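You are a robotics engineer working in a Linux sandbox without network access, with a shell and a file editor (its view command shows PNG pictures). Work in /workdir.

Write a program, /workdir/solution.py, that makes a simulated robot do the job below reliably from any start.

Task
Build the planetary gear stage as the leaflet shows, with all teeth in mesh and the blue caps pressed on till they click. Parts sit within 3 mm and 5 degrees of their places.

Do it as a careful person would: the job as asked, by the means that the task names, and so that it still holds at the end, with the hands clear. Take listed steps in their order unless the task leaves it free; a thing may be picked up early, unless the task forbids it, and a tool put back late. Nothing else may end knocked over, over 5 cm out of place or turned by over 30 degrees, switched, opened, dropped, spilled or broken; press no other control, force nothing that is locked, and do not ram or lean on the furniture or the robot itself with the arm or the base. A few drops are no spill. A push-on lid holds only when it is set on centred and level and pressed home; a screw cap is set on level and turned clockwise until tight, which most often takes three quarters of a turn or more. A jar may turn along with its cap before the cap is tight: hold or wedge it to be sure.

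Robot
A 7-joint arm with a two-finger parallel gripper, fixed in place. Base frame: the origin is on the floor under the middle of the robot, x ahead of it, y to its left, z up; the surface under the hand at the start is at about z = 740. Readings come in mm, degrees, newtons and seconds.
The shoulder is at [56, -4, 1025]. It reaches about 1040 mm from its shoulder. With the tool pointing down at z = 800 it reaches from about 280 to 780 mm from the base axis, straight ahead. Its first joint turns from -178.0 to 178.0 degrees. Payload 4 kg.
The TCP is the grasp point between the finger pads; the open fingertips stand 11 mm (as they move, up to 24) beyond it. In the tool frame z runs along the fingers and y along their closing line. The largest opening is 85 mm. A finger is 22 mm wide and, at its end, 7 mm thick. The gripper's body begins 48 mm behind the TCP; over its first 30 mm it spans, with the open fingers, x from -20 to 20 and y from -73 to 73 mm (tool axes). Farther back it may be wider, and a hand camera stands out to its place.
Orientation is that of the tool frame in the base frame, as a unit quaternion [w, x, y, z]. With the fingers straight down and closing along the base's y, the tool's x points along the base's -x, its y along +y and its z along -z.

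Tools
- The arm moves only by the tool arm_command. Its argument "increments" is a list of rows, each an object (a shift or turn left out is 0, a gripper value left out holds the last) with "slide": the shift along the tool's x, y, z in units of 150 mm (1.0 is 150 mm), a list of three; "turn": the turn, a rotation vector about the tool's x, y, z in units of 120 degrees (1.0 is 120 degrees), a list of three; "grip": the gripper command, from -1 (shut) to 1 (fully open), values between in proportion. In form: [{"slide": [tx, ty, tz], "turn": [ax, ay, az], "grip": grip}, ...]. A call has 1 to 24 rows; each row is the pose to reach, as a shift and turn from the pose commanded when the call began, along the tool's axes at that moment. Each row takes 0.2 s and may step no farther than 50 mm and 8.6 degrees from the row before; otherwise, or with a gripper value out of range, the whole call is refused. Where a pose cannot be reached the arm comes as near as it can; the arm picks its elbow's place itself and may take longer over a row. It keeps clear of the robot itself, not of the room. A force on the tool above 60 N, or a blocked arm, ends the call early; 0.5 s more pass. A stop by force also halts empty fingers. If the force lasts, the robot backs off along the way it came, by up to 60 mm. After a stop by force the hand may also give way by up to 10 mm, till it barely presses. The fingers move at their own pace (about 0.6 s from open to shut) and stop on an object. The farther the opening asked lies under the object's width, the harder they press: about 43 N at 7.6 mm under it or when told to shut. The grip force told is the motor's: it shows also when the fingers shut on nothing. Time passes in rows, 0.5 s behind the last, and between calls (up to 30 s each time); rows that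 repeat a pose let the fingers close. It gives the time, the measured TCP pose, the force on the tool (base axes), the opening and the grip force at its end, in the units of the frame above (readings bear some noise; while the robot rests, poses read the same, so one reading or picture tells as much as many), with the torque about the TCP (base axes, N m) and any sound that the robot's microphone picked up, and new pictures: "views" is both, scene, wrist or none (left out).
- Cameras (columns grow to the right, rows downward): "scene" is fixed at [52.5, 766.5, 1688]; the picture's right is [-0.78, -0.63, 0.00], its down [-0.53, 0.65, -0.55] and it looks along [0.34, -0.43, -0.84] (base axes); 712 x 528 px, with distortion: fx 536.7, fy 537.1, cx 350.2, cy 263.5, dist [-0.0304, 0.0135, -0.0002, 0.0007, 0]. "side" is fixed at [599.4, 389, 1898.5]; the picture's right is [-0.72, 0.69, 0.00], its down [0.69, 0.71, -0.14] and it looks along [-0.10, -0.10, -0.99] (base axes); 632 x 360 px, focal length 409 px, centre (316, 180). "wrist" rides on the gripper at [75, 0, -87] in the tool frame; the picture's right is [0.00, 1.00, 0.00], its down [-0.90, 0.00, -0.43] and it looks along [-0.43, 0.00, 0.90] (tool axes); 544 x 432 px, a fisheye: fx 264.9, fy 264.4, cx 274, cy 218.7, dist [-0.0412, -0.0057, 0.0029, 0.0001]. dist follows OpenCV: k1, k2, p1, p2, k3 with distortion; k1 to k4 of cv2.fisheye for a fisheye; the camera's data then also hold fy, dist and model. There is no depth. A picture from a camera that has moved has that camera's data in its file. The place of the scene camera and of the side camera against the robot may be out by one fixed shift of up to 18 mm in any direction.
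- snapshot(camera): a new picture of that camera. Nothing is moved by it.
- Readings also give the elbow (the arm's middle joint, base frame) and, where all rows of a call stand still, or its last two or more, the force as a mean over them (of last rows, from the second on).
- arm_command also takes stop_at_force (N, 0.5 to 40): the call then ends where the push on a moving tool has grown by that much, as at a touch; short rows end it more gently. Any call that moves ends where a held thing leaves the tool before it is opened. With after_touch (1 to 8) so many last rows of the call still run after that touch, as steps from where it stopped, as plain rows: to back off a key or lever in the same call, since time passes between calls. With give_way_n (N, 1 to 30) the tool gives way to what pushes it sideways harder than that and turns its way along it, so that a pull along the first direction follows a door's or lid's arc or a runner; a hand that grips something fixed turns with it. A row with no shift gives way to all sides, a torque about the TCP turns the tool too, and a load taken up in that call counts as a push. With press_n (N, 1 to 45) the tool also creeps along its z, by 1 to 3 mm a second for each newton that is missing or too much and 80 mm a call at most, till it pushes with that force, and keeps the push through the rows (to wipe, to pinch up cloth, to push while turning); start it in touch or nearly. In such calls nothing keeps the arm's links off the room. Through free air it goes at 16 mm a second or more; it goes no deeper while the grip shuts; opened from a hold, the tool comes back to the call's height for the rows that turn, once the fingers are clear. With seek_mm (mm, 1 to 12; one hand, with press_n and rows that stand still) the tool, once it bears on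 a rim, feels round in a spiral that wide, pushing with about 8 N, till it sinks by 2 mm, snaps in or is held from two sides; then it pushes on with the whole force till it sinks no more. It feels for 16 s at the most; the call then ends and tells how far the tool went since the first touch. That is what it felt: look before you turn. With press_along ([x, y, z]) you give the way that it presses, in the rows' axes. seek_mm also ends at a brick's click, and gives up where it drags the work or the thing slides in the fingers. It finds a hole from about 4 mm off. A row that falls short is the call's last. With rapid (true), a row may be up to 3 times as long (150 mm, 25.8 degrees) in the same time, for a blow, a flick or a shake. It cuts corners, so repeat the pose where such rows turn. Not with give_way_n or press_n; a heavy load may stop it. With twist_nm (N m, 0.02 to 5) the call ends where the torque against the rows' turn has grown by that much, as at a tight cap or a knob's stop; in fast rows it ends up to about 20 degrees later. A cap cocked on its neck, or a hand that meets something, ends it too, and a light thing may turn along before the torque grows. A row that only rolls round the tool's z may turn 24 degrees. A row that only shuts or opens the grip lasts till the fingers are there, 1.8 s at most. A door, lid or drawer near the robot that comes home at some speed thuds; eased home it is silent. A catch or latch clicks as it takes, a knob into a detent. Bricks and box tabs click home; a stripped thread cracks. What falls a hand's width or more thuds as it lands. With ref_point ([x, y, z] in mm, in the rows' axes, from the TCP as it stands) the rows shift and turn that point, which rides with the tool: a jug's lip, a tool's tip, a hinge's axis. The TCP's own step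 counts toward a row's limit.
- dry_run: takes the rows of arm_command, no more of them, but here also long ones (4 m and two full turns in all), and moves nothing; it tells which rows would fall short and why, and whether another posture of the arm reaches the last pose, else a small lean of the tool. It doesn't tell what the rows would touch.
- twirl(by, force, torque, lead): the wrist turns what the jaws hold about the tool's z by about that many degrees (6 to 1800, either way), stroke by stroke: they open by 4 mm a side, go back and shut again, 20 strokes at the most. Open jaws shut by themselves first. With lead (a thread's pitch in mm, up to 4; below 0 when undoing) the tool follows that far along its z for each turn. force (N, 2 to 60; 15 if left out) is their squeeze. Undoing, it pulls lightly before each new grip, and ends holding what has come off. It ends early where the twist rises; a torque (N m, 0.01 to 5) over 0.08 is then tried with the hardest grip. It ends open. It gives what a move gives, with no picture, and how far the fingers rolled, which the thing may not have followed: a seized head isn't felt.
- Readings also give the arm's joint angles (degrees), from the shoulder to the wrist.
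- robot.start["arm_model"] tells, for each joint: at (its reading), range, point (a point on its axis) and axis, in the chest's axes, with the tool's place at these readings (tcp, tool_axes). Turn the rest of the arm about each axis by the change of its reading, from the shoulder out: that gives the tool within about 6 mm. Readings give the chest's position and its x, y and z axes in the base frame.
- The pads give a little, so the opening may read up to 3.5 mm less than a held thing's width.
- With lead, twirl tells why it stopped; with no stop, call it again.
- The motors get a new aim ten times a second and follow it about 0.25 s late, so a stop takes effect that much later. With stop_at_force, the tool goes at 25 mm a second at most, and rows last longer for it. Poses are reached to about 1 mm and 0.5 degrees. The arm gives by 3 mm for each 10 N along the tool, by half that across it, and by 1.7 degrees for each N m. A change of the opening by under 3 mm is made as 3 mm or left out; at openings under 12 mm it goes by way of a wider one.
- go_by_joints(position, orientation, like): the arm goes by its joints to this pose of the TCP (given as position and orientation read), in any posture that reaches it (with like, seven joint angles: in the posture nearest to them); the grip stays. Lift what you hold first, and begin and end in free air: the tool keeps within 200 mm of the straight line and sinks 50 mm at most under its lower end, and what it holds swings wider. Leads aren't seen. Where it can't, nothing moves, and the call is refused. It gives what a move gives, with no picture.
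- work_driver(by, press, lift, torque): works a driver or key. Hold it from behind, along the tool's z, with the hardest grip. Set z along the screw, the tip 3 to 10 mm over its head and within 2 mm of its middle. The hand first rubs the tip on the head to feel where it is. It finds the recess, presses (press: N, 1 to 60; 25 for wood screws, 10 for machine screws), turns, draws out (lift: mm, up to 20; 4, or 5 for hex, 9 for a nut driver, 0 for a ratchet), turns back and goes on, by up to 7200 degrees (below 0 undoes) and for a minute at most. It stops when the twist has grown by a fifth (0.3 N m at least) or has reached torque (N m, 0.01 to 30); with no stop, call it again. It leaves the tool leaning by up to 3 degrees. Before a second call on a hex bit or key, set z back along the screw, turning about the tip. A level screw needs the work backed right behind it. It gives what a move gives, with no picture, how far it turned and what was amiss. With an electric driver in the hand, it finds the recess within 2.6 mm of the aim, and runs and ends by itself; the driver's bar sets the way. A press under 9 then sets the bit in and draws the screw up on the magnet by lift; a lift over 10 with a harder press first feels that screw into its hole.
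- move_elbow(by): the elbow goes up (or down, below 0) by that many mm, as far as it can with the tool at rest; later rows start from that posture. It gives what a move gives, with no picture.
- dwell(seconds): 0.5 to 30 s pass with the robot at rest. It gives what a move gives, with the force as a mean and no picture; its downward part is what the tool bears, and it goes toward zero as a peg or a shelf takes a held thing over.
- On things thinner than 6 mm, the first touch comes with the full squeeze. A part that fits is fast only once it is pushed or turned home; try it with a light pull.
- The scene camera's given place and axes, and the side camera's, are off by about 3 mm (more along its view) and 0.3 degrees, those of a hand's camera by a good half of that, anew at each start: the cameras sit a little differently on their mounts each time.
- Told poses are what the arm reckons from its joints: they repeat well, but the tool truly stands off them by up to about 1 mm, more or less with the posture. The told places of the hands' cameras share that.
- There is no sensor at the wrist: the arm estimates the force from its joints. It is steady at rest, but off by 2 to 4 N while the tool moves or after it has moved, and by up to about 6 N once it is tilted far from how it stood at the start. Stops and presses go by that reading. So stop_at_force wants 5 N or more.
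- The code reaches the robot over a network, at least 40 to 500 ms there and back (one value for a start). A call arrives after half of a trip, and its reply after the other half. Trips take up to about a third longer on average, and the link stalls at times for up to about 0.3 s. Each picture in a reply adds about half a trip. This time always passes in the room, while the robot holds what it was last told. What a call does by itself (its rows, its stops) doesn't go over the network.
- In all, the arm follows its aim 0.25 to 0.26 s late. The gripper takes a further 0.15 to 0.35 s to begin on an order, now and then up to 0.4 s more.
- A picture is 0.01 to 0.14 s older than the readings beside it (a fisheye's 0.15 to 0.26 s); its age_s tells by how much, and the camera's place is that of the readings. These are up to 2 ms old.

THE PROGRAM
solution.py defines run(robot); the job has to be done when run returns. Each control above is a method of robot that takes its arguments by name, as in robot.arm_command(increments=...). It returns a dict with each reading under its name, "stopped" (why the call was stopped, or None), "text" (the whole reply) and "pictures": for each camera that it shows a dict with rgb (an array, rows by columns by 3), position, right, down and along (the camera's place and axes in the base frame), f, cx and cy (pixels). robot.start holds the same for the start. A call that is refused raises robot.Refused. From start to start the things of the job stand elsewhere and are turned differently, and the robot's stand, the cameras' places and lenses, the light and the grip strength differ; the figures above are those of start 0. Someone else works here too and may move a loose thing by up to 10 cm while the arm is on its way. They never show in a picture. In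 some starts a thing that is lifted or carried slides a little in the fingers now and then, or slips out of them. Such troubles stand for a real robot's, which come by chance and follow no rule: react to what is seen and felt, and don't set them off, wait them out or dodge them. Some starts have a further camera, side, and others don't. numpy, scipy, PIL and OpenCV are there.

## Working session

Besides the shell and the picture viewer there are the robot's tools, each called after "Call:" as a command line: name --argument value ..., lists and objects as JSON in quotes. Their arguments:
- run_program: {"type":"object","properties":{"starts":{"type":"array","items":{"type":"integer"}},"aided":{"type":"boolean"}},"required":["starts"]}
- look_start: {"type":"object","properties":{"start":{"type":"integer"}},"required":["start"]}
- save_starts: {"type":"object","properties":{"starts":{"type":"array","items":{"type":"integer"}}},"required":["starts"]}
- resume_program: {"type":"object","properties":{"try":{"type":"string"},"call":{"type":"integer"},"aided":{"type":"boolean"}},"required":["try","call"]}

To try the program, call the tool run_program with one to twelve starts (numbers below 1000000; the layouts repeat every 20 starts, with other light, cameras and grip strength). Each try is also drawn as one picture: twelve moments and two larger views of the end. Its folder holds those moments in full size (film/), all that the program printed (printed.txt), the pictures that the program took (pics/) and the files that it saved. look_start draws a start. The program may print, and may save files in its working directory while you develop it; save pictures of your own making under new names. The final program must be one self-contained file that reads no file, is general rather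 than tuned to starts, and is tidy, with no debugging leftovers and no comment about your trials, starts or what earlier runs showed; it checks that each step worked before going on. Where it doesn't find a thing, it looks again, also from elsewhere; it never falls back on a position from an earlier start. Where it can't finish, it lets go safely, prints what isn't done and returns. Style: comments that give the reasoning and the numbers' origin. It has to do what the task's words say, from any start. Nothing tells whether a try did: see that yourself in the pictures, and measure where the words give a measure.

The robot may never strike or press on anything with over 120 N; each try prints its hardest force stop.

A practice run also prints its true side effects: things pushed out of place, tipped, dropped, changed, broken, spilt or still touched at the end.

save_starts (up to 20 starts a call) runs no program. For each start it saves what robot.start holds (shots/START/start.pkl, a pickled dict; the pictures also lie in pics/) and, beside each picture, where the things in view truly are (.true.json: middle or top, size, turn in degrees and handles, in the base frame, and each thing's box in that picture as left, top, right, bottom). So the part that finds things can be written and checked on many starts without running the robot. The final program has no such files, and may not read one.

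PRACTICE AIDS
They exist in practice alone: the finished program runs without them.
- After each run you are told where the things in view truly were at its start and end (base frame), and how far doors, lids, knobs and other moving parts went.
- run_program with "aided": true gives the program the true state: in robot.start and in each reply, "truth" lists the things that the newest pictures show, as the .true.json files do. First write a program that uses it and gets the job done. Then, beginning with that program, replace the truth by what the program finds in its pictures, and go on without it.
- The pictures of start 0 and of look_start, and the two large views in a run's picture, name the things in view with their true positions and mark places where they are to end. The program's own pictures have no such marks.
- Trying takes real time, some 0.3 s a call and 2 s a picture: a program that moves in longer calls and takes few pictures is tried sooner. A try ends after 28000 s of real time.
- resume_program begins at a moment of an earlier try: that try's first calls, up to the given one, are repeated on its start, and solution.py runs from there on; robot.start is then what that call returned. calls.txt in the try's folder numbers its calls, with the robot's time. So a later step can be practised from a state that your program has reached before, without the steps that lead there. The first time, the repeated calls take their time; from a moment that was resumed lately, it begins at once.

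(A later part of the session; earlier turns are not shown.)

View /workdir/v/a.png

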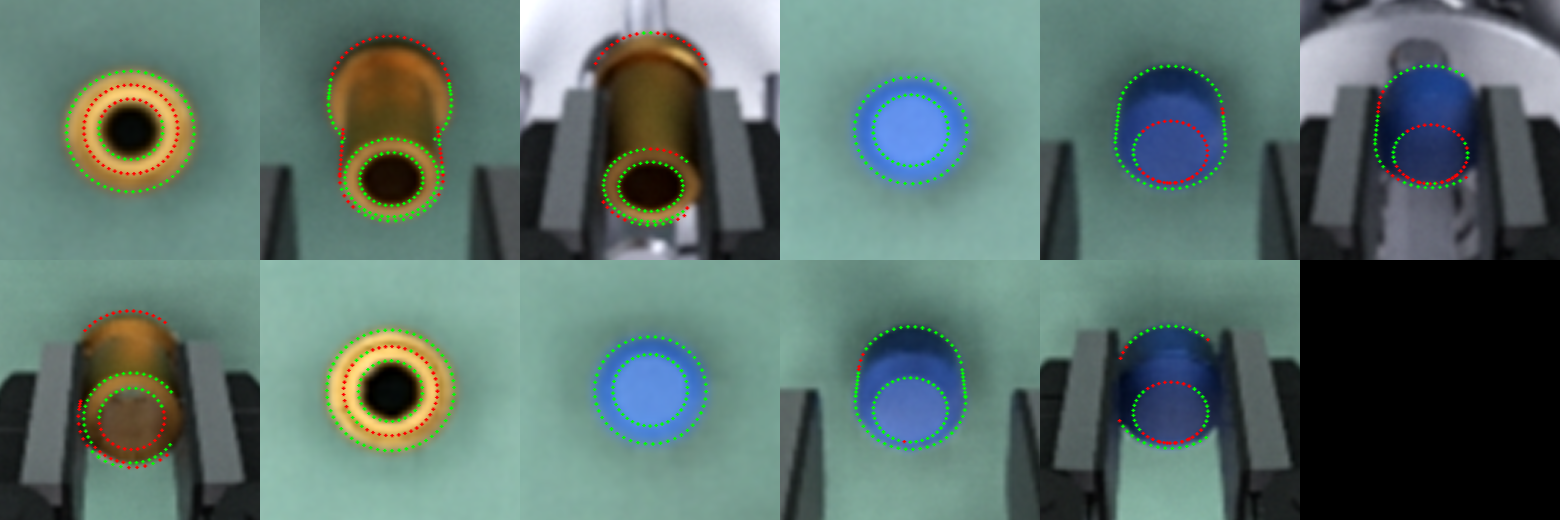

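```bash
cd /workdir; ls; wc -l src/* src_v1/*; cat src/00*.py src/10_arm.py
```

```text
G.pkl
arm0.py
close.pkl
data
dev.py
e1.py
e2.py
e3.py
e4.py
ev.py
geo.py
lg.py
meas.py
n1.py
n2.py
n3.py
n4.py
n5.py
n6.py
n7.py
n8.py
n9.py
o1.py
o2.py
o3.py
p.py
pics
pr
probes
runs
sheet.py
shots
solution.py
src
src_v1
start0
t1.py
v
   238 src/10_arm.py
   190 src/20_shapes.py
   204 src/30_view.py
   124 src/40_bench.py
   377 src/50_job.py
    21 src/90_dev.py
   122 src_v1/10_arm.py
   172 src_v1/20_shapes.py
   216 src_v1/30_view.py
   124 src_v1/40_bench.py
   377 src_v1/50_job.py
    21 src_v1/90_dev.py
  2186 total
"""Builds the planetary gear stage.

The wrist camera finds each part by fitting a model of its edges to the pictures.  A part is taken,
measured in the fingers, lined up with its seat in one picture that shows both, let down under a
force limit and pressed home.  Depth, sound and a further picture tell whether it sits.  A part that
is not where it was, slides or falls is searched for, stood up if it lies, and taken again.

Lengths are in mm, angles in degrees, forces in N.
"""
import functools
import itertools
import math

import cv2
import numpy as np
from scipy import ndimage, sparse
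from scipy.spatial.transform import Rotation

BENCH_Z = 740.0                             # from the task; the calibration refines it
SHOULDER = np.array([60.0, 0.0, 1025.0])    # where the arm model's first two axes cross
UP = np.array([0.0, 0.0, 1.0])


class Mishap(Exception):
    """Something went wrong that another attempt can put right."""


class GiveUp(Exception):
    """The job cannot go on."""


# ---------------------------------------------------------------------------------------- geometry

def wrap(angle, period=360.0):
    return (angle + period / 2) % period - period / 2


def towards(angle):
    return np.array([math.cos(math.radians(angle)), math.sin(math.radians(angle)), 0.0])


def direction_of(vector):
    return math.degrees(math.atan2(vector[1], vector[0]))


def spin(vector):
    return Rotation.from_rotvec(np.asarray(vector, float), degrees=True).as_matrix()


def spin_of(matrix):
    return Rotation.from_matrix(matrix).as_rotvec(degrees=True)


def bearing_of(point):
    return direction_of(point - SHOULDER)


def apart(a, b):
    """Distance as seen from above."""
    return np.linalg.norm(a[..., :2] - b[..., :2], axis=-1)


def raised(point, z):
    return np.array([point[0], point[1], z])


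def polar(distance, bearing, z):
    return raised(SHOULDER + distance * towards(bearing), z)


class Pose:
    """Place and axes of a thing; a part's origin is the middle of its underside."""

    def __init__(self, p, R=None):
        self.p = np.array(p, float)
        self.R = np.eye(3) if R is None else R

    def __matmul__(self, other):
        return Pose(self.p + self.R @ other.p, self.R @ other.R)

    def inverse(self):
        return Pose(-self.R.T @ self.p, self.R.T)

    def place(self, points):
        return points @ self.R.T + self.p

    def local(self, points):
        return (points - self.p) @ self.R

    @property
    def yaw(self):
        return direction_of(self.R[:, 0])

    @property
    def tilt(self):
        return math.degrees(math.acos(np.clip(self.R[2, 2], -1, 1)))


def upright(p, yaw=0.0):
    return Pose(p, spin([0, 0, yaw]))


# ------------------------------------------------------------------------------------ arm and hand

def hand_axes(heading, lean=0.0):
    """Fingers down, the camera's side towards `heading`; a lean swings the fingertips that way."""
    return spin([0, 0, heading]) @ spin([0, -lean, 0]) @ np.diag([1.0, -1.0, -1.0])


def heading_at(point, heading):
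    """The same heading, counted so that the wrist is wound up least with the hand at this point."""
    return bearing_of(point) + wrap(heading - bearing_of(point))


def reachable(p, heading, lean):
    """Whether the arm has this pose with some reserve, with its elbow up.

    The wrist lies 309.5 mm behind the TCP and at most 735 mm from the shoulder (arm model).  The last
    joint ends at 175 degrees, and the one before it lets the fingers lean inward by about 30.
    """
    fingers = hand_axes(heading, lean)[:, 2]
    wrist = p - 309.5 * fingers
    return (np.linalg.norm(wrist - SHOULDER) < 724 and apart(wrist, SHOULDER) > 230
            and abs(wrap(heading - bearing_of(p))) <= 160 and fingers @ towards(bearing_of(wrist)) > -0.5)


def tip_length(opening):
    """How far the fingertips stand beyond the TCP; they swing on a linkage (measured by touch)."""
    return float(np.interp(opening, [17, 30, 43, 64, 85], [24.0, 23.6, 22.1, 17.8, 11.0]))


def grip_value(opening):
    """The gripper command that gives this opening (measured on the empty gripper)."""
    return float(np.interp(opening, [0, 3.6, 8.5, 17.0, 30.0, 42.4, 64.2, 85],
                           [-1, -0.9, -0.8, -0.6, -0.3, 0, 0.5, 1]))


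def gripper_boxes(opening):
    """Fingers, linkage and palm as (low corner, high corner) in the tool frame; sizes from the task."""
    half, tip = opening / 2, tip_length(opening)
    right = [((-11, half, tip - 38), (11, half + 7, tip)), ((-8, half + 6, tip - 50), (8, half + 14, tip - 16)),
             ((-19, half, -120), (19, half + 17, tip - 46)), ((-10, half, -120), (10, half + 40, tip - 48))]
    left = [((low[0], -high[1], low[2]), (high[0], -low[1], high[2])) for low, high in right]
    return np.array([*right, *left, ((-25, -50, -120), (25, 50, -52))], float)


@functools.lru_cache(maxsize=None)
def hand_points(opening):
    """Points all over the gripper, the camera boxes on either side of it and the wrist."""
    boxes = [*gripper_boxes(opening), ((-95, -18, -110), (95, 18, -70)), ((-50, -50, -360), (75, 50, -140))]
    points = []
    for low, high in boxes:
        spacing = max(6.0, -high[2] / 4)        # finest at the fingers, which go between things
        points += itertools.product(*(np.linspace(a, b, 2 + int((b - a) / spacing)) for a, b in zip(low, high)))
    return np.array(points)


class Arm:
    """Moves the TCP through poses given as (place, heading, lean), and notices what goes wrong on the way."""
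    ROW_LENGTH, ROW_TURN, ROWS = 44.0, 7.5, 22      # a little under the limits of arm_command

    def __init__(self, robot):
        self.robot = robot
        self.held_width = None
        self.sounds = ""
        self.read(robot.start)
        self.aim_at_reading()

    def read(self, reply):
        w, x, y, z = reply["orientation"]
        self.reply, self.opening = reply, reply["gripper_width"]
        self.tool = Pose(reply["position"], Rotation.from_quat([x, y, z, w]).as_matrix())
        self.sounds += " " + str(reply.get("heard") or "")

    def aim_at_reading(self):
        """Rows count from the commanded pose, `aim`; after a stop that is the measured one."""
        self.aim, self.readings = self.tool, 1
        R = self.tool.R
        self.heading = heading_at(self.tool.p, direction_of(R[:, 1]) + 90)
        self.lean = math.degrees(math.atan2(R[2, 0], -R[2, 2]))

    def raise_elbow(self, p):
        """Into the posture with the elbow on top, which keeps the arm high above the bench."""
        x, y, z, w = Rotation.from_matrix(hand_axes(bearing_of(p))).as_quat()
        self.read(self.robot.go_by_joints(position=p.tolist(), orientation=[w, x, y, z],
                                          like=[bearing_of(p), 20, 0, 90, 0, 70, 0]))
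        self.aim_at_reading()

    def send(self, stops, opening=None, look=False, **options):
        """One call with a row for each stop; tells whether the call was stopped."""
        stops = stops + stops[-1:] * 2 * look       # a picture is up to 0.26 s old, so rest before it
        rows = [{"slide": (self.aim.local(p) / 150).tolist(),
                 "turn": (spin_of(self.aim.R.T @ hand_axes(heading, lean)) / 120).tolist(),
                 **({} if opening is None else {"grip": grip_value(opening)})} for p, heading, lean in stops]
        self.read(self.robot.arm_command(increments=rows, **options, **({"views": "wrist"} if look else {})))
        p, self.heading, self.lean = stops[-1]
        stopped = self.reply["stopped"] or ""
        trace(self, p, options)  # DEV
        if stopped or "press_n" in options or np.linalg.norm(self.tool.p - p) > 5:
            self.aim_at_reading()
        elif "stop_at_force" in options:
            self.aim = Pose(p, hand_axes(self.heading, self.lean))      # a light touch holds the reading back
        else:
            # One reading is off by up to 1 mm; their running mean keeps `aim` from drifting.
            self.readings = min(self.readings + 1, 8)
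            R = hand_axes(self.heading, self.lean)
            self.aim = Pose(p + (self.tool.p - p) / self.readings, spin(spin_of(self.tool.R @ R.T) / self.readings) @ R)
        if self.held_width and ("left the tool" in stopped or self.opening < self.held_width - 3):
            raise Mishap("the part slipped")
        return bool(stopped)

    def rows_to(self, stops, length):
        """Stops from the present aim through these, no farther apart than a row may be."""
        rows, last = [], np.array([*self.aim.p, self.heading, self.lean])
        for p, heading, lean in stops:
            way = np.array([*p, heading, lean]) - last
            count = max(1, math.ceil(max(np.linalg.norm(way[:3]) / length, np.linalg.norm(way[3:]) / self.ROW_TURN)))
            rows += [(v[:3], *v[3:]) for v in last + np.outer(np.arange(1, count + 1) / count, way)]
            last = last + way
        return rows

    def go(self, *stops, opening=None, look=False):
        """Through free air."""
        rows = self.rows_to(stops, self.ROW_LENGTH)
        while rows:
            now, rows = rows[:self.ROWS], rows[self.ROWS:]
            if self.send(now, opening, look and not rows) or np.linalg.norm(self.tool.p - now[-1][0]) > 5:
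                raise Mishap("the arm did not get there")

    def feel(self, p, force, heading=None):
        """Slowly along a straight line, up to a touch; tells whether there was one."""
        length = max(3.0, np.linalg.norm(p - self.aim.p) / self.ROWS + 0.01)
        stop = (p, self.heading if heading is None else heading, self.lean)
        return self.send(self.rows_to([stop], length), stop_at_force=force)

    def stay(self, rows=1, **options):
        """Rows that stand still, for the fingers, a press or a picture."""
        return self.send([(self.aim.p, self.heading, self.lean)] * rows, **options)cat: 'src/00*.py': No such file or directory
```

```bash
cd /workdir; cat src/20_shapes.py src/30_view.py
```

```text
# -------------------------------------------------------------------------------- the parts' shapes

def circle(radius, centre=(0, 0), count=180):
    angles = np.linspace(0, 2 * math.pi, count, endpoint=False)
    return np.stack([np.cos(angles), np.sin(angles)], 1) * radius + centre[:2]


def toothed(count, flank):
    """Outline with a tooth on the x axis; flank lists (radius, half width) from root to tip."""
    side = [(r, math.degrees(math.asin(w / r))) for r, w in flank]
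    tooth = [(r, -a) for r, a in side] + side[::-1]
    return np.array([r * towards(a + 360 * k / count)[:2] for k in range(count) for r, a in tooth])


def sector(inner, outer, middle, half):
    arc = np.linspace(-half, half, 5)
    return np.array([outer * towards(middle + a)[:2] for a in arc] + [inner * towards(middle - a)[:2] for a in arc])


def resample(outline, spacing):
    """Evenly spaced points of a closed outline and the outline's direction at each."""
    closed = np.vstack([outline, outline[:1]])
    length = np.r_[0, np.cumsum(np.linalg.norm(np.diff(closed, axis=0), axis=1))]
    at = np.linspace(0, length[-1], max(24, round(length[-1] / spacing)), endpoint=False)
    behind, here, ahead = (np.stack([np.interp((at + shift) % length[-1], length, axis) for axis in closed.T], 1)
                           for shift in (-0.4, 0, 0.4))
    return here, (ahead - behind) / np.linalg.norm(ahead - behind, axis=1, keepdims=True)


def edge_rows(points, z, along, traits):
    """Edges are rows of (point, direction, sign, weight, channel); the inside lies left of the direction."""
    return np.column_stack([points, np.full(len(points), z), along, np.zeros(len(points)),
                            np.tile(traits, (len(points), 1))])


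class Tube:
    """An upright hollow cylinder, the building block of all shapes."""

    def __init__(self, inner, outer, low, high, centre=(0, 0)):
        self.inner, self.outer, self.low, self.high, self.centre = inner, outer, low, high, np.array(centre[:2])

    def beside(self, radius):
        return np.maximum(radius - self.outer, self.inner - radius if self.inner else -np.inf)

    def distance(self, points):
        outside = np.stack([self.beside(apart(points, self.centre)),
                            np.maximum(self.low - points[..., 2], points[..., 2] - self.high)])
        return np.linalg.norm(np.maximum(outside, 0), axis=0) + np.minimum(outside.max(0), 0)

    def hides(self, points, eye, margin):
        way = eye - points + 1e-9
        ends = (np.array([[self.low - margin], [self.high + margin]]) - points[:, 2]) / way[:, 2]
        enter, leave = np.maximum(ends.min(0), 0), np.minimum(ends.max(0), 1)
        start, way = points[:, :2] - self.centre, way[:, :2]
        closest = np.clip(-(start * way).sum(1) / (way * way).sum(1), enter, leave)
        near, *far = (np.linalg.norm(start + way * t[:, None], axis=1) for t in (closest, enter, leave))
        return (enter < leave) & (near < self.outer + margin) & (np.maximum(*far) > self.inner - margin)

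    def skin(self, spacing):
        """Points on both ends and on the outer wall."""
        radii = np.linspace(self.inner, self.outer, 2 + int((self.outer - self.inner) / spacing))
        levels = np.linspace(self.low, self.high, 2 + int((self.high - self.low) / spacing))
        rings = [(r, z) for r in radii for z in (self.low, self.high)] + [(self.outer, z) for z in levels[1:-1]]
        return np.array([(*p, z) for r, z in rings for p in circle(r, self.centre, 1 + int(2 * math.pi * r / spacing))])

    def contour(self, eye, traits, ends=True):
        """The edges where the tube ends as seen from this eye."""
        away = eye[:2] - self.centre
        normals = circle(1, count=max(24, round(5 * self.outer)))
        wall_shows = normals @ away > self.outer
        rows = [np.zeros((0, 9))]
        for z, facing in ((self.low, -1), (self.high, 1)) if ends else ():
            above = np.sign(eye[2] - z)
            rim = normals[wall_shows != (above == facing)]
            rows.append(edge_rows(self.centre + self.outer * rim, z, above * rim[:, ::-1] * [-1, 1], traits))
        for side in (1, -1) if np.linalg.norm(away) > 3 * self.outer else ():
            angle = direction_of(away) + side * math.degrees(math.acos(self.outer / np.linalg.norm(away)))
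            rows.append([[*(self.centre + self.outer * towards(angle)[:2]), z, 0, 0, side, *traits]
                         for z in np.arange(self.low + 0.7, self.high, 1.4)])
        return np.vstack(rows)


class Mark:
    """An anticlockwise outline on a part's top (or, `under`, its underside); a number stands for a circle.

    sign: +1 if its inside looks brighter in its channel, -1 if darker, 0 if that changes with the light.
    """

    def __init__(self, outline, z, sign=0, weight=1.0, channel=None, under=False):
        self.outline = circle(outline) if np.isscalar(outline) else outline
        self.z, self.sign, self.weight, self.channel, self.under = z, sign, weight, channel, under


class Shape:
    """A kind of part.  period: the turn after which it looks the same, 0 if it is round."""

    def __init__(self, colour, period, tubes, marks, posts=()):
        self.colour, self.period, self.tubes, self.posts = colour, period, tubes, posts
        self.reversible = not any(mark.under for mark in marks)      # either side may be up
        widest = max(tubes, key=lambda tube: tube.outer)
        self.radius, self.level, self.height = widest.outer, widest.high, max(tube.high for tube in tubes)
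        self.middle = UP * self.height / 2
        self.skin = np.vstack([tube.skin(max(3.0, self.radius / 8)) for tube in tubes])
        self.marks = []
        for mark in marks:
            points, along = resample(mark.outline, max(1.0, self.radius / 45))
            traits = [mark.sign, mark.weight, CHANNELS.index(mark.channel or colour)]
            self.marks.append((mark.under, edge_rows(points, mark.z, -along if mark.under else along, traits)))

    def distance(self, points):
        return np.min([tube.distance(points) for tube in self.tubes], axis=0)

    def hides(self, points, eye, margin=-0.9):
        """Which points this shape hides; it is shrunk, so that no wall hides the edge that lies on it."""
        return np.any([tube.hides(points, eye, margin) for tube in self.tubes], axis=0)

    def edges(self, eye):
        """The edges that show from this eye, all in the part's frame."""
        sight = (eye - self.middle) / np.linalg.norm(eye - self.middle)
        channel = CHANNELS.index(self.colour)
        rows = [rows for under, rows in self.marks if (-sight[2] if under else sight[2]) > 0.35]
        rows = np.vstack(rows + [post.contour(eye, [0, 0.5, channel], ends=False) for post in self.posts]
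                         + [np.zeros((0, 9))])
        rows = rows[~self.hides(rows[:, :3], eye)]
        # Steel walls mirror the mat, so their contour is used only where the marks show badly.
        if self.colour in ("bronze", "blue") or abs(sight[2]) < 0.55:
            contour = np.vstack([tube.contour(eye, [1, 1, channel]) for tube in self.tubes])
            beyond = 2 * contour[:, :3] - eye       # with the part itself behind it, an edge is no contour
            rows = np.vstack([rows, contour[~self.hides(beyond, eye)]])
        return rows


# Weights of red, green and blue, each divided by the mat's own, that set a material off from the mat.
CHANNEL_WEIGHTS = {"steel": (0.7, -0.3, 0.3), "dark": (1.5, -3.0, 1.5), "bronze": (1.0, -0.3, -0.5),
                   "blue": (-0.2, -0.8, 1.0), "red": (0.8, -0.6, 0.0)}
CHANNELS = list(CHANNEL_WEIGHTS)

# Sizes are those of the parts, measured in calibrated pictures; odd tenths come from their chamfers.
# The gears have 12, 16 and 44 teeth of module 2.5, which puts the planets (12 + 16) * 1.25 mm out.
PIN_CIRCLE = 35.0
PINS = [PIN_CIRCLE * towards(90 * pin) for pin in range(4)]
SUN_TEETH = toothed(12, [(12.0, 1.7), (14, 2.0), (15.2, 1.8), (17.2, 0.65)])
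PLANET_TEETH = toothed(16, [(17.0, 1.95), (18.8, 2.05), (20.2, 1.8), (22.2, 0.7)])
RING_GAPS = toothed(44, [(52.8, 3.05), (55.2, 2.1), (58, 0.7)])
STAR_ARMS = toothed(6, [(9.7, 2.0), (20.1, 3.8)])
JAW_ANGLES = (0, 120, 240)
SHAPES = {
    "carrier": Shape("steel", 90,
                     [Tube(59, 74.5, 0, 26), Tube(18, 60, 0, 20), Tube(10.8, 19, 0, 14),
                      *[Tube(0, 5, 20, 66, pin) for pin in PINS]],
                     [Mark(75, 24.2, +1, channel="dark"), Mark(58.6, 20.5, +1, 0.3), Mark(10.8, 13.5, -1),
                      *[Mark(circle(3.4, pin), 66) for pin in PINS]],
                     posts=[Tube(0, 5, 22, 63, pin) for pin in PINS]),
    "bearing": Shape("steel", 0, [Tube(7.5, 17.5, 0, 11)],
                     [Mark(17.4, 10.4, +1, 0.5), Mark(14.6, 10.8, -1), Mark(10.4, 10.6, +1), Mark(7.7, 10.2, -1, 0.3)]),
    "sun": Shape("steel", 30, [Tube(0, 7.4, 0, 11), Tube(0, 17, 11, 25), Tube(0, 7.4, 25, 75)],
                 [Mark(SUN_TEETH, 25, +1), Mark(6, 75), Mark(SUN_TEETH, 11, +1, under=True)]),
    "bush": Shape("bronze", 0, [Tube(5, 11, 0.5, 5.6), Tube(5, 8, 5.6, 30.5)],
                  [Mark(7.2, 30.5, +1), Mark(4.9, 30.7, -1), Mark(5, 0, -1, under=True)]),
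    "planet": Shape("steel", 22.5, [Tube(8.2, 22, 0, 14), Tube(8.2, 13, 14, 24)],
                    [Mark(PLANET_TEETH, 13.7, +1), Mark(12.2, 24, +1, 0.3), Mark(8.2, 24, -1),
                     Mark(PLANET_TEETH, 0.3, +1, under=True), Mark(8.2, 0, -1, under=True)]),
    "ring": Shape("dark", 360 / 44, [Tube(53, 66, 0, 16)], [Mark(66, 15.7, +1), Mark(RING_GAPS, 15.7, -1)]),
    "plate": Shape("steel", 90, [Tube(9, 46, 0, 6), Tube(13, 22, 6, 12), Tube(17.8, 22, 12, 18)],
                   [Mark(45.9, 5.6, +1), Mark(21.7, 17.5, +1, 0.3), Mark(18.1, 17.2, -1, 0.5), Mark(8.8, 5.5, -1, 0.5),
                    *[Mark(circle(5.3, pin), 5.7, -1) for pin in PINS], Mark(45.9, 0.4, +1, under=True),
                    Mark(8.8, 0.5, -1, under=True)]),
    "cap": Shape("blue", 0, [Tube(5, 9.1, 0.8, 11.3), Tube(0, 6, 9.5, 14)],
                 [Mark(6, 14, +1, 0.5, "steel"), Mark(5, 0, -1, under=True)]),
    "hub": Shape("steel", 120, [Tube(7.5, 20, 0, 17), *[Tube(0, 4.5, 17, 29, 15 * towards(a)) for a in JAW_ANGLES]],
                 [Mark(20, 17, +1), Mark(7.4, 17, -1), *[Mark(sector(10.5, 19.7, a, 15), 28.5, +1, 0.7) for a in JAW_ANGLES],
                  Mark(20, 0.5, +1, under=True), Mark(7.4, 0, -1, under=True)]),
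    "star": Shape("red", 60, [Tube(0, 20, 0, 12.5)], [Mark(STAR_ARMS, 12.5, +1)]),
}


class Part:
    """support: how well pictures bear the pose out, up to 1.  lost: the pose is only where it last was."""

    def __init__(self, kind, pose, support=1.0):
        self.kind, self.shape, self.pose, self.support, self.lost = kind, SHAPES[kind], pose, support, False

    @property
    def middle(self):
        return self.pose.place(self.shape.middle)

    def hides(self, points, eye, **options):
        return self.shape.hides(self.pose.local(points), self.pose.local(eye), **options)


# ---------------------------------------------------------------------------------------- pictures

class View:
    """One picture of the wrist camera, with the camera's and the hand's pose at that moment."""

    def __init__(self, picture, tool, opening, mount):
        self.tool, self.camera, self.opening = tool, tool @ mount, opening
        self.focus = np.array([picture["f"], picture["fy"]])
        self.middle = np.array([picture["cx"], picture["cy"]])
        self.lens = np.array(picture["dist"], float)
        self.rgb = np.asarray(picture["rgb"], np.float32)
        self.size = np.array(self.rgb.shape[1::-1])
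        smooth = cv2.GaussianBlur(self.rgb, (0, 0), 0.9) + 8
        red, blue = np.log(smooth[..., 0] / smooth[..., 1]), np.log(smooth[..., 2] / smooth[..., 1])
        # The green mat is the grey card: colours are taken relative to it, which removes the cast.
        mat = (red < -0.12) & (blue < 0.12) & (red + blue < -0.18) & (smooth[..., 1] > 50)
        if mat.sum() < 500:
            mat = smooth[..., 1] > 20
        self.red, self.blue = red - np.median(red[mat]), blue - np.median(blue[mat])
        self.balanced = self.rgb / np.median(self.rgb[mat], axis=0)
        self.slopes = {}

    def colours(self):
        """For the mat and each material, which pixels show it; "open" is all that the hand leaves free."""
        pixels = np.stack(np.meshgrid(*(np.arange(1.5, n, 4) for n in self.size)), -1)
        rays = self.rays(pixels)
        free = self.shows(self.camera.p + 300 * rays, 4) & (rays[..., 2] < -0.5)
        free = cv2.resize(free.astype(np.uint8), tuple(self.size), interpolation=cv2.INTER_NEAREST) > 0
        other = (np.abs(self.red) > 0.11) | (np.abs(self.blue) > 0.14)
        bronze = (self.red > 0.3) & (self.blue < -0.25)
        red = (self.red > 0.75) & (self.blue > -0.3)
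        blue = (self.blue > 0.3) & (self.blue > self.red + 0.2)
        grey = other & ~(bronze | red | blue)
        masks = {"open": free, "mat": ~other, "steel": grey, "dark": grey, "bronze": bronze, "red": red, "blue": blue}
        return {name: (mask & free).astype(np.float32) for name, mask in masks.items()}

    def from_above(self, grid, *names):
        pixels = self.project(grid).astype(np.float32)
        return [cv2.remap(self.colours[name], pixels, None, cv2.INTER_LINEAR) for name in names]

    def steepness(self, points):
        """Cosine of the angle from the vertical under which points are seen."""
        way = self.camera.p - points
        return way[..., 2] / np.linalg.norm(way, axis=-1)

    def bend(self, angle):
        return angle * (1 + angle ** 2 * np.polyval(self.lens[::-1], angle ** 2))

    def project(self, points):
        local = self.camera.local(points)
        off = np.maximum(np.hypot(local[..., 0], local[..., 1]), 1e-9)
        angle = np.minimum(np.arctan2(off, local[..., 2]), 1.5)
        return local[..., :2] * (self.bend(angle) / off)[..., None] * self.focus + self.middle

    def rays(self, pixels):
        flat = (pixels - self.middle) / self.focus
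        off = np.maximum(np.linalg.norm(flat, axis=-1), 1e-9)
        angle = np.interp(off, self.bend(np.linspace(0, 1.5, 600)), np.linspace(0, 1.5, 600))
        local = np.concatenate([flat * (np.sin(angle) / off)[..., None], np.cos(angle)[..., None]], -1)
        return local @ self.camera.R.T

    def on_level(self, pixels, z):
        rays = self.rays(pixels)
        return self.camera.p + rays * ((z - self.camera.p[2]) / np.minimum(rays[..., 2:], -1e-3))

    def shows(self, points, margin=1.0):
        """Which points lie in the fisheye's round picture and not behind the hand."""
        pixels = self.project(points)
        seen = ((pixels > 3) & (pixels < self.size - 4)).all(-1)
        seen &= np.linalg.norm(pixels - self.size / 2, axis=-1) < self.size[0] / 2 - 6
        eye = self.tool.local(self.camera.p)
        way = self.tool.local(points) - eye + 1e-9
        for low, high in gripper_boxes(self.opening):
            a, b = (low - margin - eye) / way, (high + margin - eye) / way
            enter, leave = np.minimum(a, b).max(-1), np.maximum(a, b).min(-1)
            seen &= ~((enter < leave) & (enter < 1) & (leave > 0))
        return seen

    def slope(self, channel, blur):
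        """Gradient of a colour channel, scaled so that a clear edge gives about 1 at any blur."""
        if (channel, blur) not in self.slopes:
            image = self.balanced @ np.float32(CHANNEL_WEIGHTS[CHANNELS[channel]])
            image = cv2.GaussianBlur(image, (0, 0), blur) * (math.hypot(blur, 1.0) / 0.08)
            self.slopes[channel, blur] = np.dstack(np.gradient(image)[::-1])
        return self.slopes[channel, blur]

    def slope_at(self, pixels, channels, blur):
        """Gradients at pixels of shape (edges, samples, 2), each edge in its own channel."""
        out = np.zeros(pixels.shape, np.float32)
        for channel in np.unique(channels):
            pick = channels == channel
            out[pick] = cv2.remap(self.slope(int(channel), blur), pixels[pick].astype(np.float32), None,
                                  cv2.INTER_LINEAR)
        return out


class Outline:
    """The edges of a part at its pose, as far as one view shows them past the hand and other parts."""

    def __init__(self, view, part, others=(), most=2000):
        rows = part.shape.edges(part.pose.local(view.camera.p))
        rows = rows[::1 + len(rows) // most]
        points = part.pose.place(rows[:, :3])
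        seen = view.shows(points)
        for other in set(others) - {part}:
            seen &= ~other.hides(points, view.camera.p)
        self.view = view
        self.points, along = points[seen], rows[seen, 3:6] @ part.pose.R.T
        self.sign, self.weight, self.channel = rows[seen, 6:].T
        self.pixels = view.project(self.points)
        along = view.project(self.points + 0.1 * along) - self.pixels
        along /= np.maximum(np.linalg.norm(along, axis=1, keepdims=True), 1e-9)
        self.inward = np.stack([along[:, 1], -along[:, 0]], 1)
        self.per_mm = np.stack([(view.project(self.points + 0.1 * e) - self.pixels) * 10 for e in np.eye(3)], -1)

    def strength(self, offsets, blur):
        """How much each edge shows when moved by offsets (edges, samples, 2): below 0 speaks against it."""
        slope = self.view.slope_at(self.pixels[:, None] + offsets, self.channel, blur)
        across = slope[..., 0] * self.inward[:, :1] + slope[..., 1] * self.inward[:, 1:]
        aside = np.abs(slope[..., 0] * self.inward[:, 1:] - slope[..., 1] * self.inward[:, :1])
        return np.where(self.sign[:, None] == 0, np.abs(across), across * self.sign[:, None]), aside

    def agreement(self, shifts, blur):
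        """Mean edge support, -1 to 1, for each of these shifts of the part (mm, base axes)."""
        if len(self.points) < 12:
            return np.full(len(shifts), -1.0)
        across, aside = self.strength(shifts @ self.per_mm.transpose(0, 2, 1), blur)
        return self.weight @ np.tanh(across - 0.5 * aside * (across > 0)) / self.weight.sum()

    def misfit(self, window):
        """Distance in pixels from each edge to the picture's edge near it, and how far to trust that."""
        steps = np.arange(-window - 0.5, window + 0.51, 0.25)
        across, _ = self.strength(self.inward[:, None] * steps[:, None], 0.7)
        peak = (across[:, 1:-1] >= across[:, :-2]) & (across[:, 1:-1] > across[:, 2:])
        best = (np.where(peak, across[:, 1:-1], 0) * np.exp(-0.5 * (steps[1:-1] / window) ** 2)).argmax(1) + 1
        row = np.arange(len(best))
        height = across[row, best] * peak[row, best - 1]
        # The middle of the slope's hump is steadier than its highest sample.
        hump = np.maximum(across - 0.7 * height[:, None], 0) * (np.abs(steps - steps[best, None]) < 1.1)
        return hump @ steps / np.maximum(hump.sum(1), 1e-6), np.clip(1.5 * height - 0.3, 0, 1)

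    def rates(self, frame):
        """Pixels by which each edge moves inward per mm along, and per degree about, the frame's axes."""
        shift = np.einsum("ni,nij->nj", self.inward, self.per_mm)
        return np.hstack([shift @ frame.R, np.radians(np.cross(self.points - frame.p, shift)) @ frame.R])


def search(view, part, reach, turn=180.0, others=()):
    """The part at its best-supported pose within reach mm and turn degrees of where it is."""
    shape, pose = part.shape, part.pose
    others = [other for other in others if other is not part]
    pixel = np.linalg.norm(pose.p - view.camera.p) / view.focus[0]
    turn = min(turn, shape.period / 2)
    count = math.ceil(math.radians(turn) * min(shape.radius, 40) / max(pixel, 0.7))
    # First the place, at a few turns only; then every turn, close to that place.
    coarse = max(pixel, reach / 8)
    for step, steps, turns in ((coarse, math.ceil(reach / coarse), min(count, 5)), (0.6 * coarse, 1, count)):
        line = np.arange(-steps, steps + 1) * step
        shifts = np.array([(x, y, 0.0) for x in line for y in line])
        tried = []
        for angle in np.linspace(-turn, turn, 2 * turns + 1):
            turned = Pose(pose.p, pose.R @ spin([0, 0, angle]))
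            support = Outline(view, Part(part.kind, turned), others, most=200).agreement(shifts, 0.7)
            tried.append(Part(part.kind, Pose(pose.p + shifts[support.argmax()], turned.R), float(support.max())))
        best = max(tried, key=lambda entry: entry.support)
        pose = Pose(best.pose.p, pose.R)
    return best


def refine(views, parts, doubt, others=(), mount_doubt=(0,) * 6):
    """Moves the parts as one body to the least-squares fit of their edges; gives the share explained.

    doubt: how far they may be out in x, y, z (mm) and about x, y, z (degrees); 0 holds that fixed.
    mount_doubt: the same for the camera on its mount, in the camera's axes; the views are corrected.
    """
    doubt = np.maximum(np.array([*doubt, *mount_doubt], float), 1e-4)
    moved = np.zeros(12)
    for window in (5.0, 4.0, 3.0) * bool(max(mount_doubt)) + (2.5, 2.0, 1.5, 1.25, 1.0, 1.0):
        normal, pull = np.diag(doubt ** -2), -moved * doubt ** -2
        hits = total = 0.0
        pivot = Pose(parts[0].pose.p)
        for view in views:
            for part in parts:
                outline = Outline(view, part, [*parts, *others])
                if len(outline.points) < 12:
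                    continue
                gap, trust = outline.misfit(window)
                rows = np.hstack([outline.rates(pivot), -outline.rates(view.camera)])
                # Neighbouring samples share their errors, so each counts as good to a pixel only.
                weight = outline.weight * trust / (1 + (2.5 * gap / window) ** 2)
                normal += rows.T @ (rows * weight[:, None])
                pull += rows.T @ (gap * weight)
                hits += outline.weight @ ((trust > 0.3) & (np.abs(gap) < 0.8))
                total += outline.weight.sum()
        change = np.linalg.solve(normal, pull)
        moved += change
        for part in parts:
            part.pose = pivot @ Pose(change[:3], spin(change[3:6])) @ pivot.inverse() @ part.pose
        for view in views:
            view.camera = view.camera @ Pose(change[6:9], spin(change[9:]))
    return hits / max(total, 1e-6)
```

```bash
cd /workdir; cat src/40_bench.py
```

```text
COUNTS = {"carrier": 1, "bearing": 2, "sun": 1, "bush": 4, "planet": 4, "ring": 1, "plate": 1, "cap": 4,
          "hub": 1, "star": 1}
GRID = 2.5


def level_grid(middle, half, z):
    line = np.arange(-half, half + 1, GRID)
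    return np.stack(np.meshgrid(middle[0] + line, middle[1] + line, [z], indexing="ij"), -1)[:, :, 0]


def band_mean(image, inner, outer):
    """Mean of a top-down image over a ring of these radii (mm) round each cell."""
    line = np.arange(-math.ceil(outer / GRID), math.ceil(outer / GRID) + 1) * GRID
    radius = np.hypot(line[:, None], line)
    kernel = ((radius >= inner) & (radius <= outer)).astype(np.float32)
    return cv2.filter2D(image, -1, kernel / kernel.sum(), borderType=cv2.BORDER_CONSTANT)


def patches(view, kind):
    """Places where a patch of the part's colour and size lies on the mat, each with its worth."""
    shape = SHAPES[kind]
    grid = level_grid(view.camera.p, 1.5 * (view.camera.p[2] - BENCH_Z), BENCH_Z + shape.level)
    colour, mat, free = view.from_above(grid, shape.colour, "mat", "open")
    inside = (56, 65) if kind == "ring" else (0.4 * shape.radius, 0.85 * shape.radius)
    outside = (shape.radius + 3, shape.radius + 9)
    seen = band_mean(free, *inside)
    core = band_mean(colour, *inside) / (seen + 1e-3)
    halo = band_mean(mat, *outside) / (band_mean(free, *outside) + 1e-3)
    fit = cv2.GaussianBlur(core + halo - 1, (0, 0), 1.0) * (seen > 0.75)
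    peaks = (fit == ndimage.maximum_filter(fit, int(shape.radius / GRID) * 2 + 1)) & (fit > 0.35)
    return [(worth, np.array([*p[:2], BENCH_Z]), view)
            for worth, p in zip((fit * seen ** 2 * view.steepness(grid) ** 2)[peaks], grid[peaks])]


def detect(views, kinds=COUNTS):
    """The upright parts of these kinds that the views show on the mat, the surest first."""
    found = []
    for kind in sorted(kinds, key=lambda kind: -SHAPES[kind].radius):
        shape, tried = SHAPES[kind], []
        for _, p, view in sorted((c for view in views for c in patches(view, kind)), key=lambda c: -c[0]):
            guess = Part(kind, upright(p))
            if (sum(overlap(guess, other) for other in tried) < 2
                    and not any(other.support > 0.78 and overlap(guess, other) for other in found)):
                tried.append(guess)
                found.append(search(view, guess, 5 + shape.radius / 7))
    parts = []
    for part in sorted(found, key=lambda part: -part.support):
        if part.support > 0.55 and not any(overlap(part, other) for other in parts):
            parts.append(part)
    return parts


def overlap(a, b):
    return np.linalg.norm(a.pose.p[:2] - b.pose.p[:2]) < 0.8 * (a.shape.radius + b.shape.radius)


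class Bench:
    """What stands where: the parts, the leaflet, and whatever else is not bare mat."""
    LEAFLET_HALF_WIDTH, LEAFLET_HEIGHT, LEAFLET_LEAN = 210.0, 265.0, 27.0
    CLUTTER_HEIGHT = 22.0

    def __init__(self):
        self.grid = level_grid((400, 250), 900, BENCH_Z)
        self.mat, self.seen = np.zeros((2, *self.grid.shape[:2]), np.float32)
        self.parts, self.leaflet, self.clutter_distance = [], None, None

    def cell(self, points):
        cells = np.rint((points[..., :2] - self.grid[0, 0, :2]) / GRID).astype(int)
        return tuple(np.moveaxis(np.clip(cells, 0, len(self.grid) - 1), -1, 0))

    def add(self, view):
        """Steep views hide the least behind tall things, so they outvote slanting ones."""
        steep = view.steepness(self.grid)
        near = steep > 0.5
        for total, image in zip((self.mat, self.seen), ("mat", "open")):
            pixels = np.clip(np.rint(view.project(self.grid[near])).astype(int), 0, view.size - 1)
            total[near] += view.colours[image][pixels[:, 1], pixels[:, 0]] * steep[near] ** 6

    def bare(self):
        return self.mat > 0.5 * self.seen + 1e-6

    def mat_near(self, point, reach):
        near = np.linalg.norm(self.grid[..., :2] - point[:2], axis=-1) < reach
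        return self.bare()[near].mean()

    def map_obstacles(self, carrier):
        bare = self.bare()
        clutter = ~bare
        for part in self.parts:
            clutter &= np.linalg.norm(self.grid[..., :2] - part.pose.p[:2], axis=-1) > part.shape.radius + 12
        clutter = ndimage.binary_opening(clutter, np.ones((5, 5)))
        self.clutter_distance = ndimage.distance_transform_edt(~clutter) * GRID
        # The leaflet's foot: a straight edge as long as the sheet, with mat before it and beside it.
        sign = np.where(bare, -1, self.seen > 0).astype(np.float32)
        offsets = level_grid((0, 0), 260, 0.0)
        near = np.linalg.norm(self.grid[..., :2] - carrier.pose.p[:2], axis=-1) < 400
        best = -np.inf
        for yaw in bearing_of(carrier.pose.p) + np.arange(-60, 61, 2):
            depth, side, _ = np.moveaxis(upright((0, 0, 0), yaw).local(offsets), -1, 0)
            sheet = (depth > 0) & (depth < 40) & (np.abs(side) < self.LEAFLET_HALF_WIDTH)
            round_it = (depth > -20) & (depth < 40) & (np.abs(side) < self.LEAFLET_HALF_WIDTH + 40) & ~sheet
            fit = cv2.filter2D(sign, -1, np.float32(sheet / sheet.sum() - round_it / round_it.sum()))[near]
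            if fit.max() > best:
                best, self.leaflet = fit.max(), upright(self.grid[near][fit.argmax()], yaw)

    def leaflet_room(self, points):
        depth, side, z = np.moveaxis(self.leaflet.local(points), -1, 0)
        lean = math.radians(self.LEAFLET_LEAN)
        outside = np.stack([z * math.sin(lean) - depth * math.cos(lean), np.abs(side) - self.LEAFLET_HALF_WIDTH,
                            z - self.LEAFLET_HEIGHT])
        return np.linalg.norm(np.maximum(outside, 0), axis=0) + np.minimum(outside.max(0), 0)

    def room(self, points, apart_from=None):
        """Distance (mm) from the nearest of the points to any obstacle; below 0 they are inside one."""
        room = np.minimum(self.leaflet_room(points), np.maximum(
            self.clutter_distance[self.cell(points)], points[:, 2] - BENCH_Z - self.CLUTTER_HEIGHT))
        for part in self.parts:
            if part is not apart_from:
                aside = np.linalg.norm(points[:, :2] - part.pose.p[:2], axis=1)
                for radius, height in part.shape.columns:
                    room = np.minimum(room, np.maximum(aside - radius, points[:, 2] - part.pose.p[2] - height))
        return float(room.min())
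```

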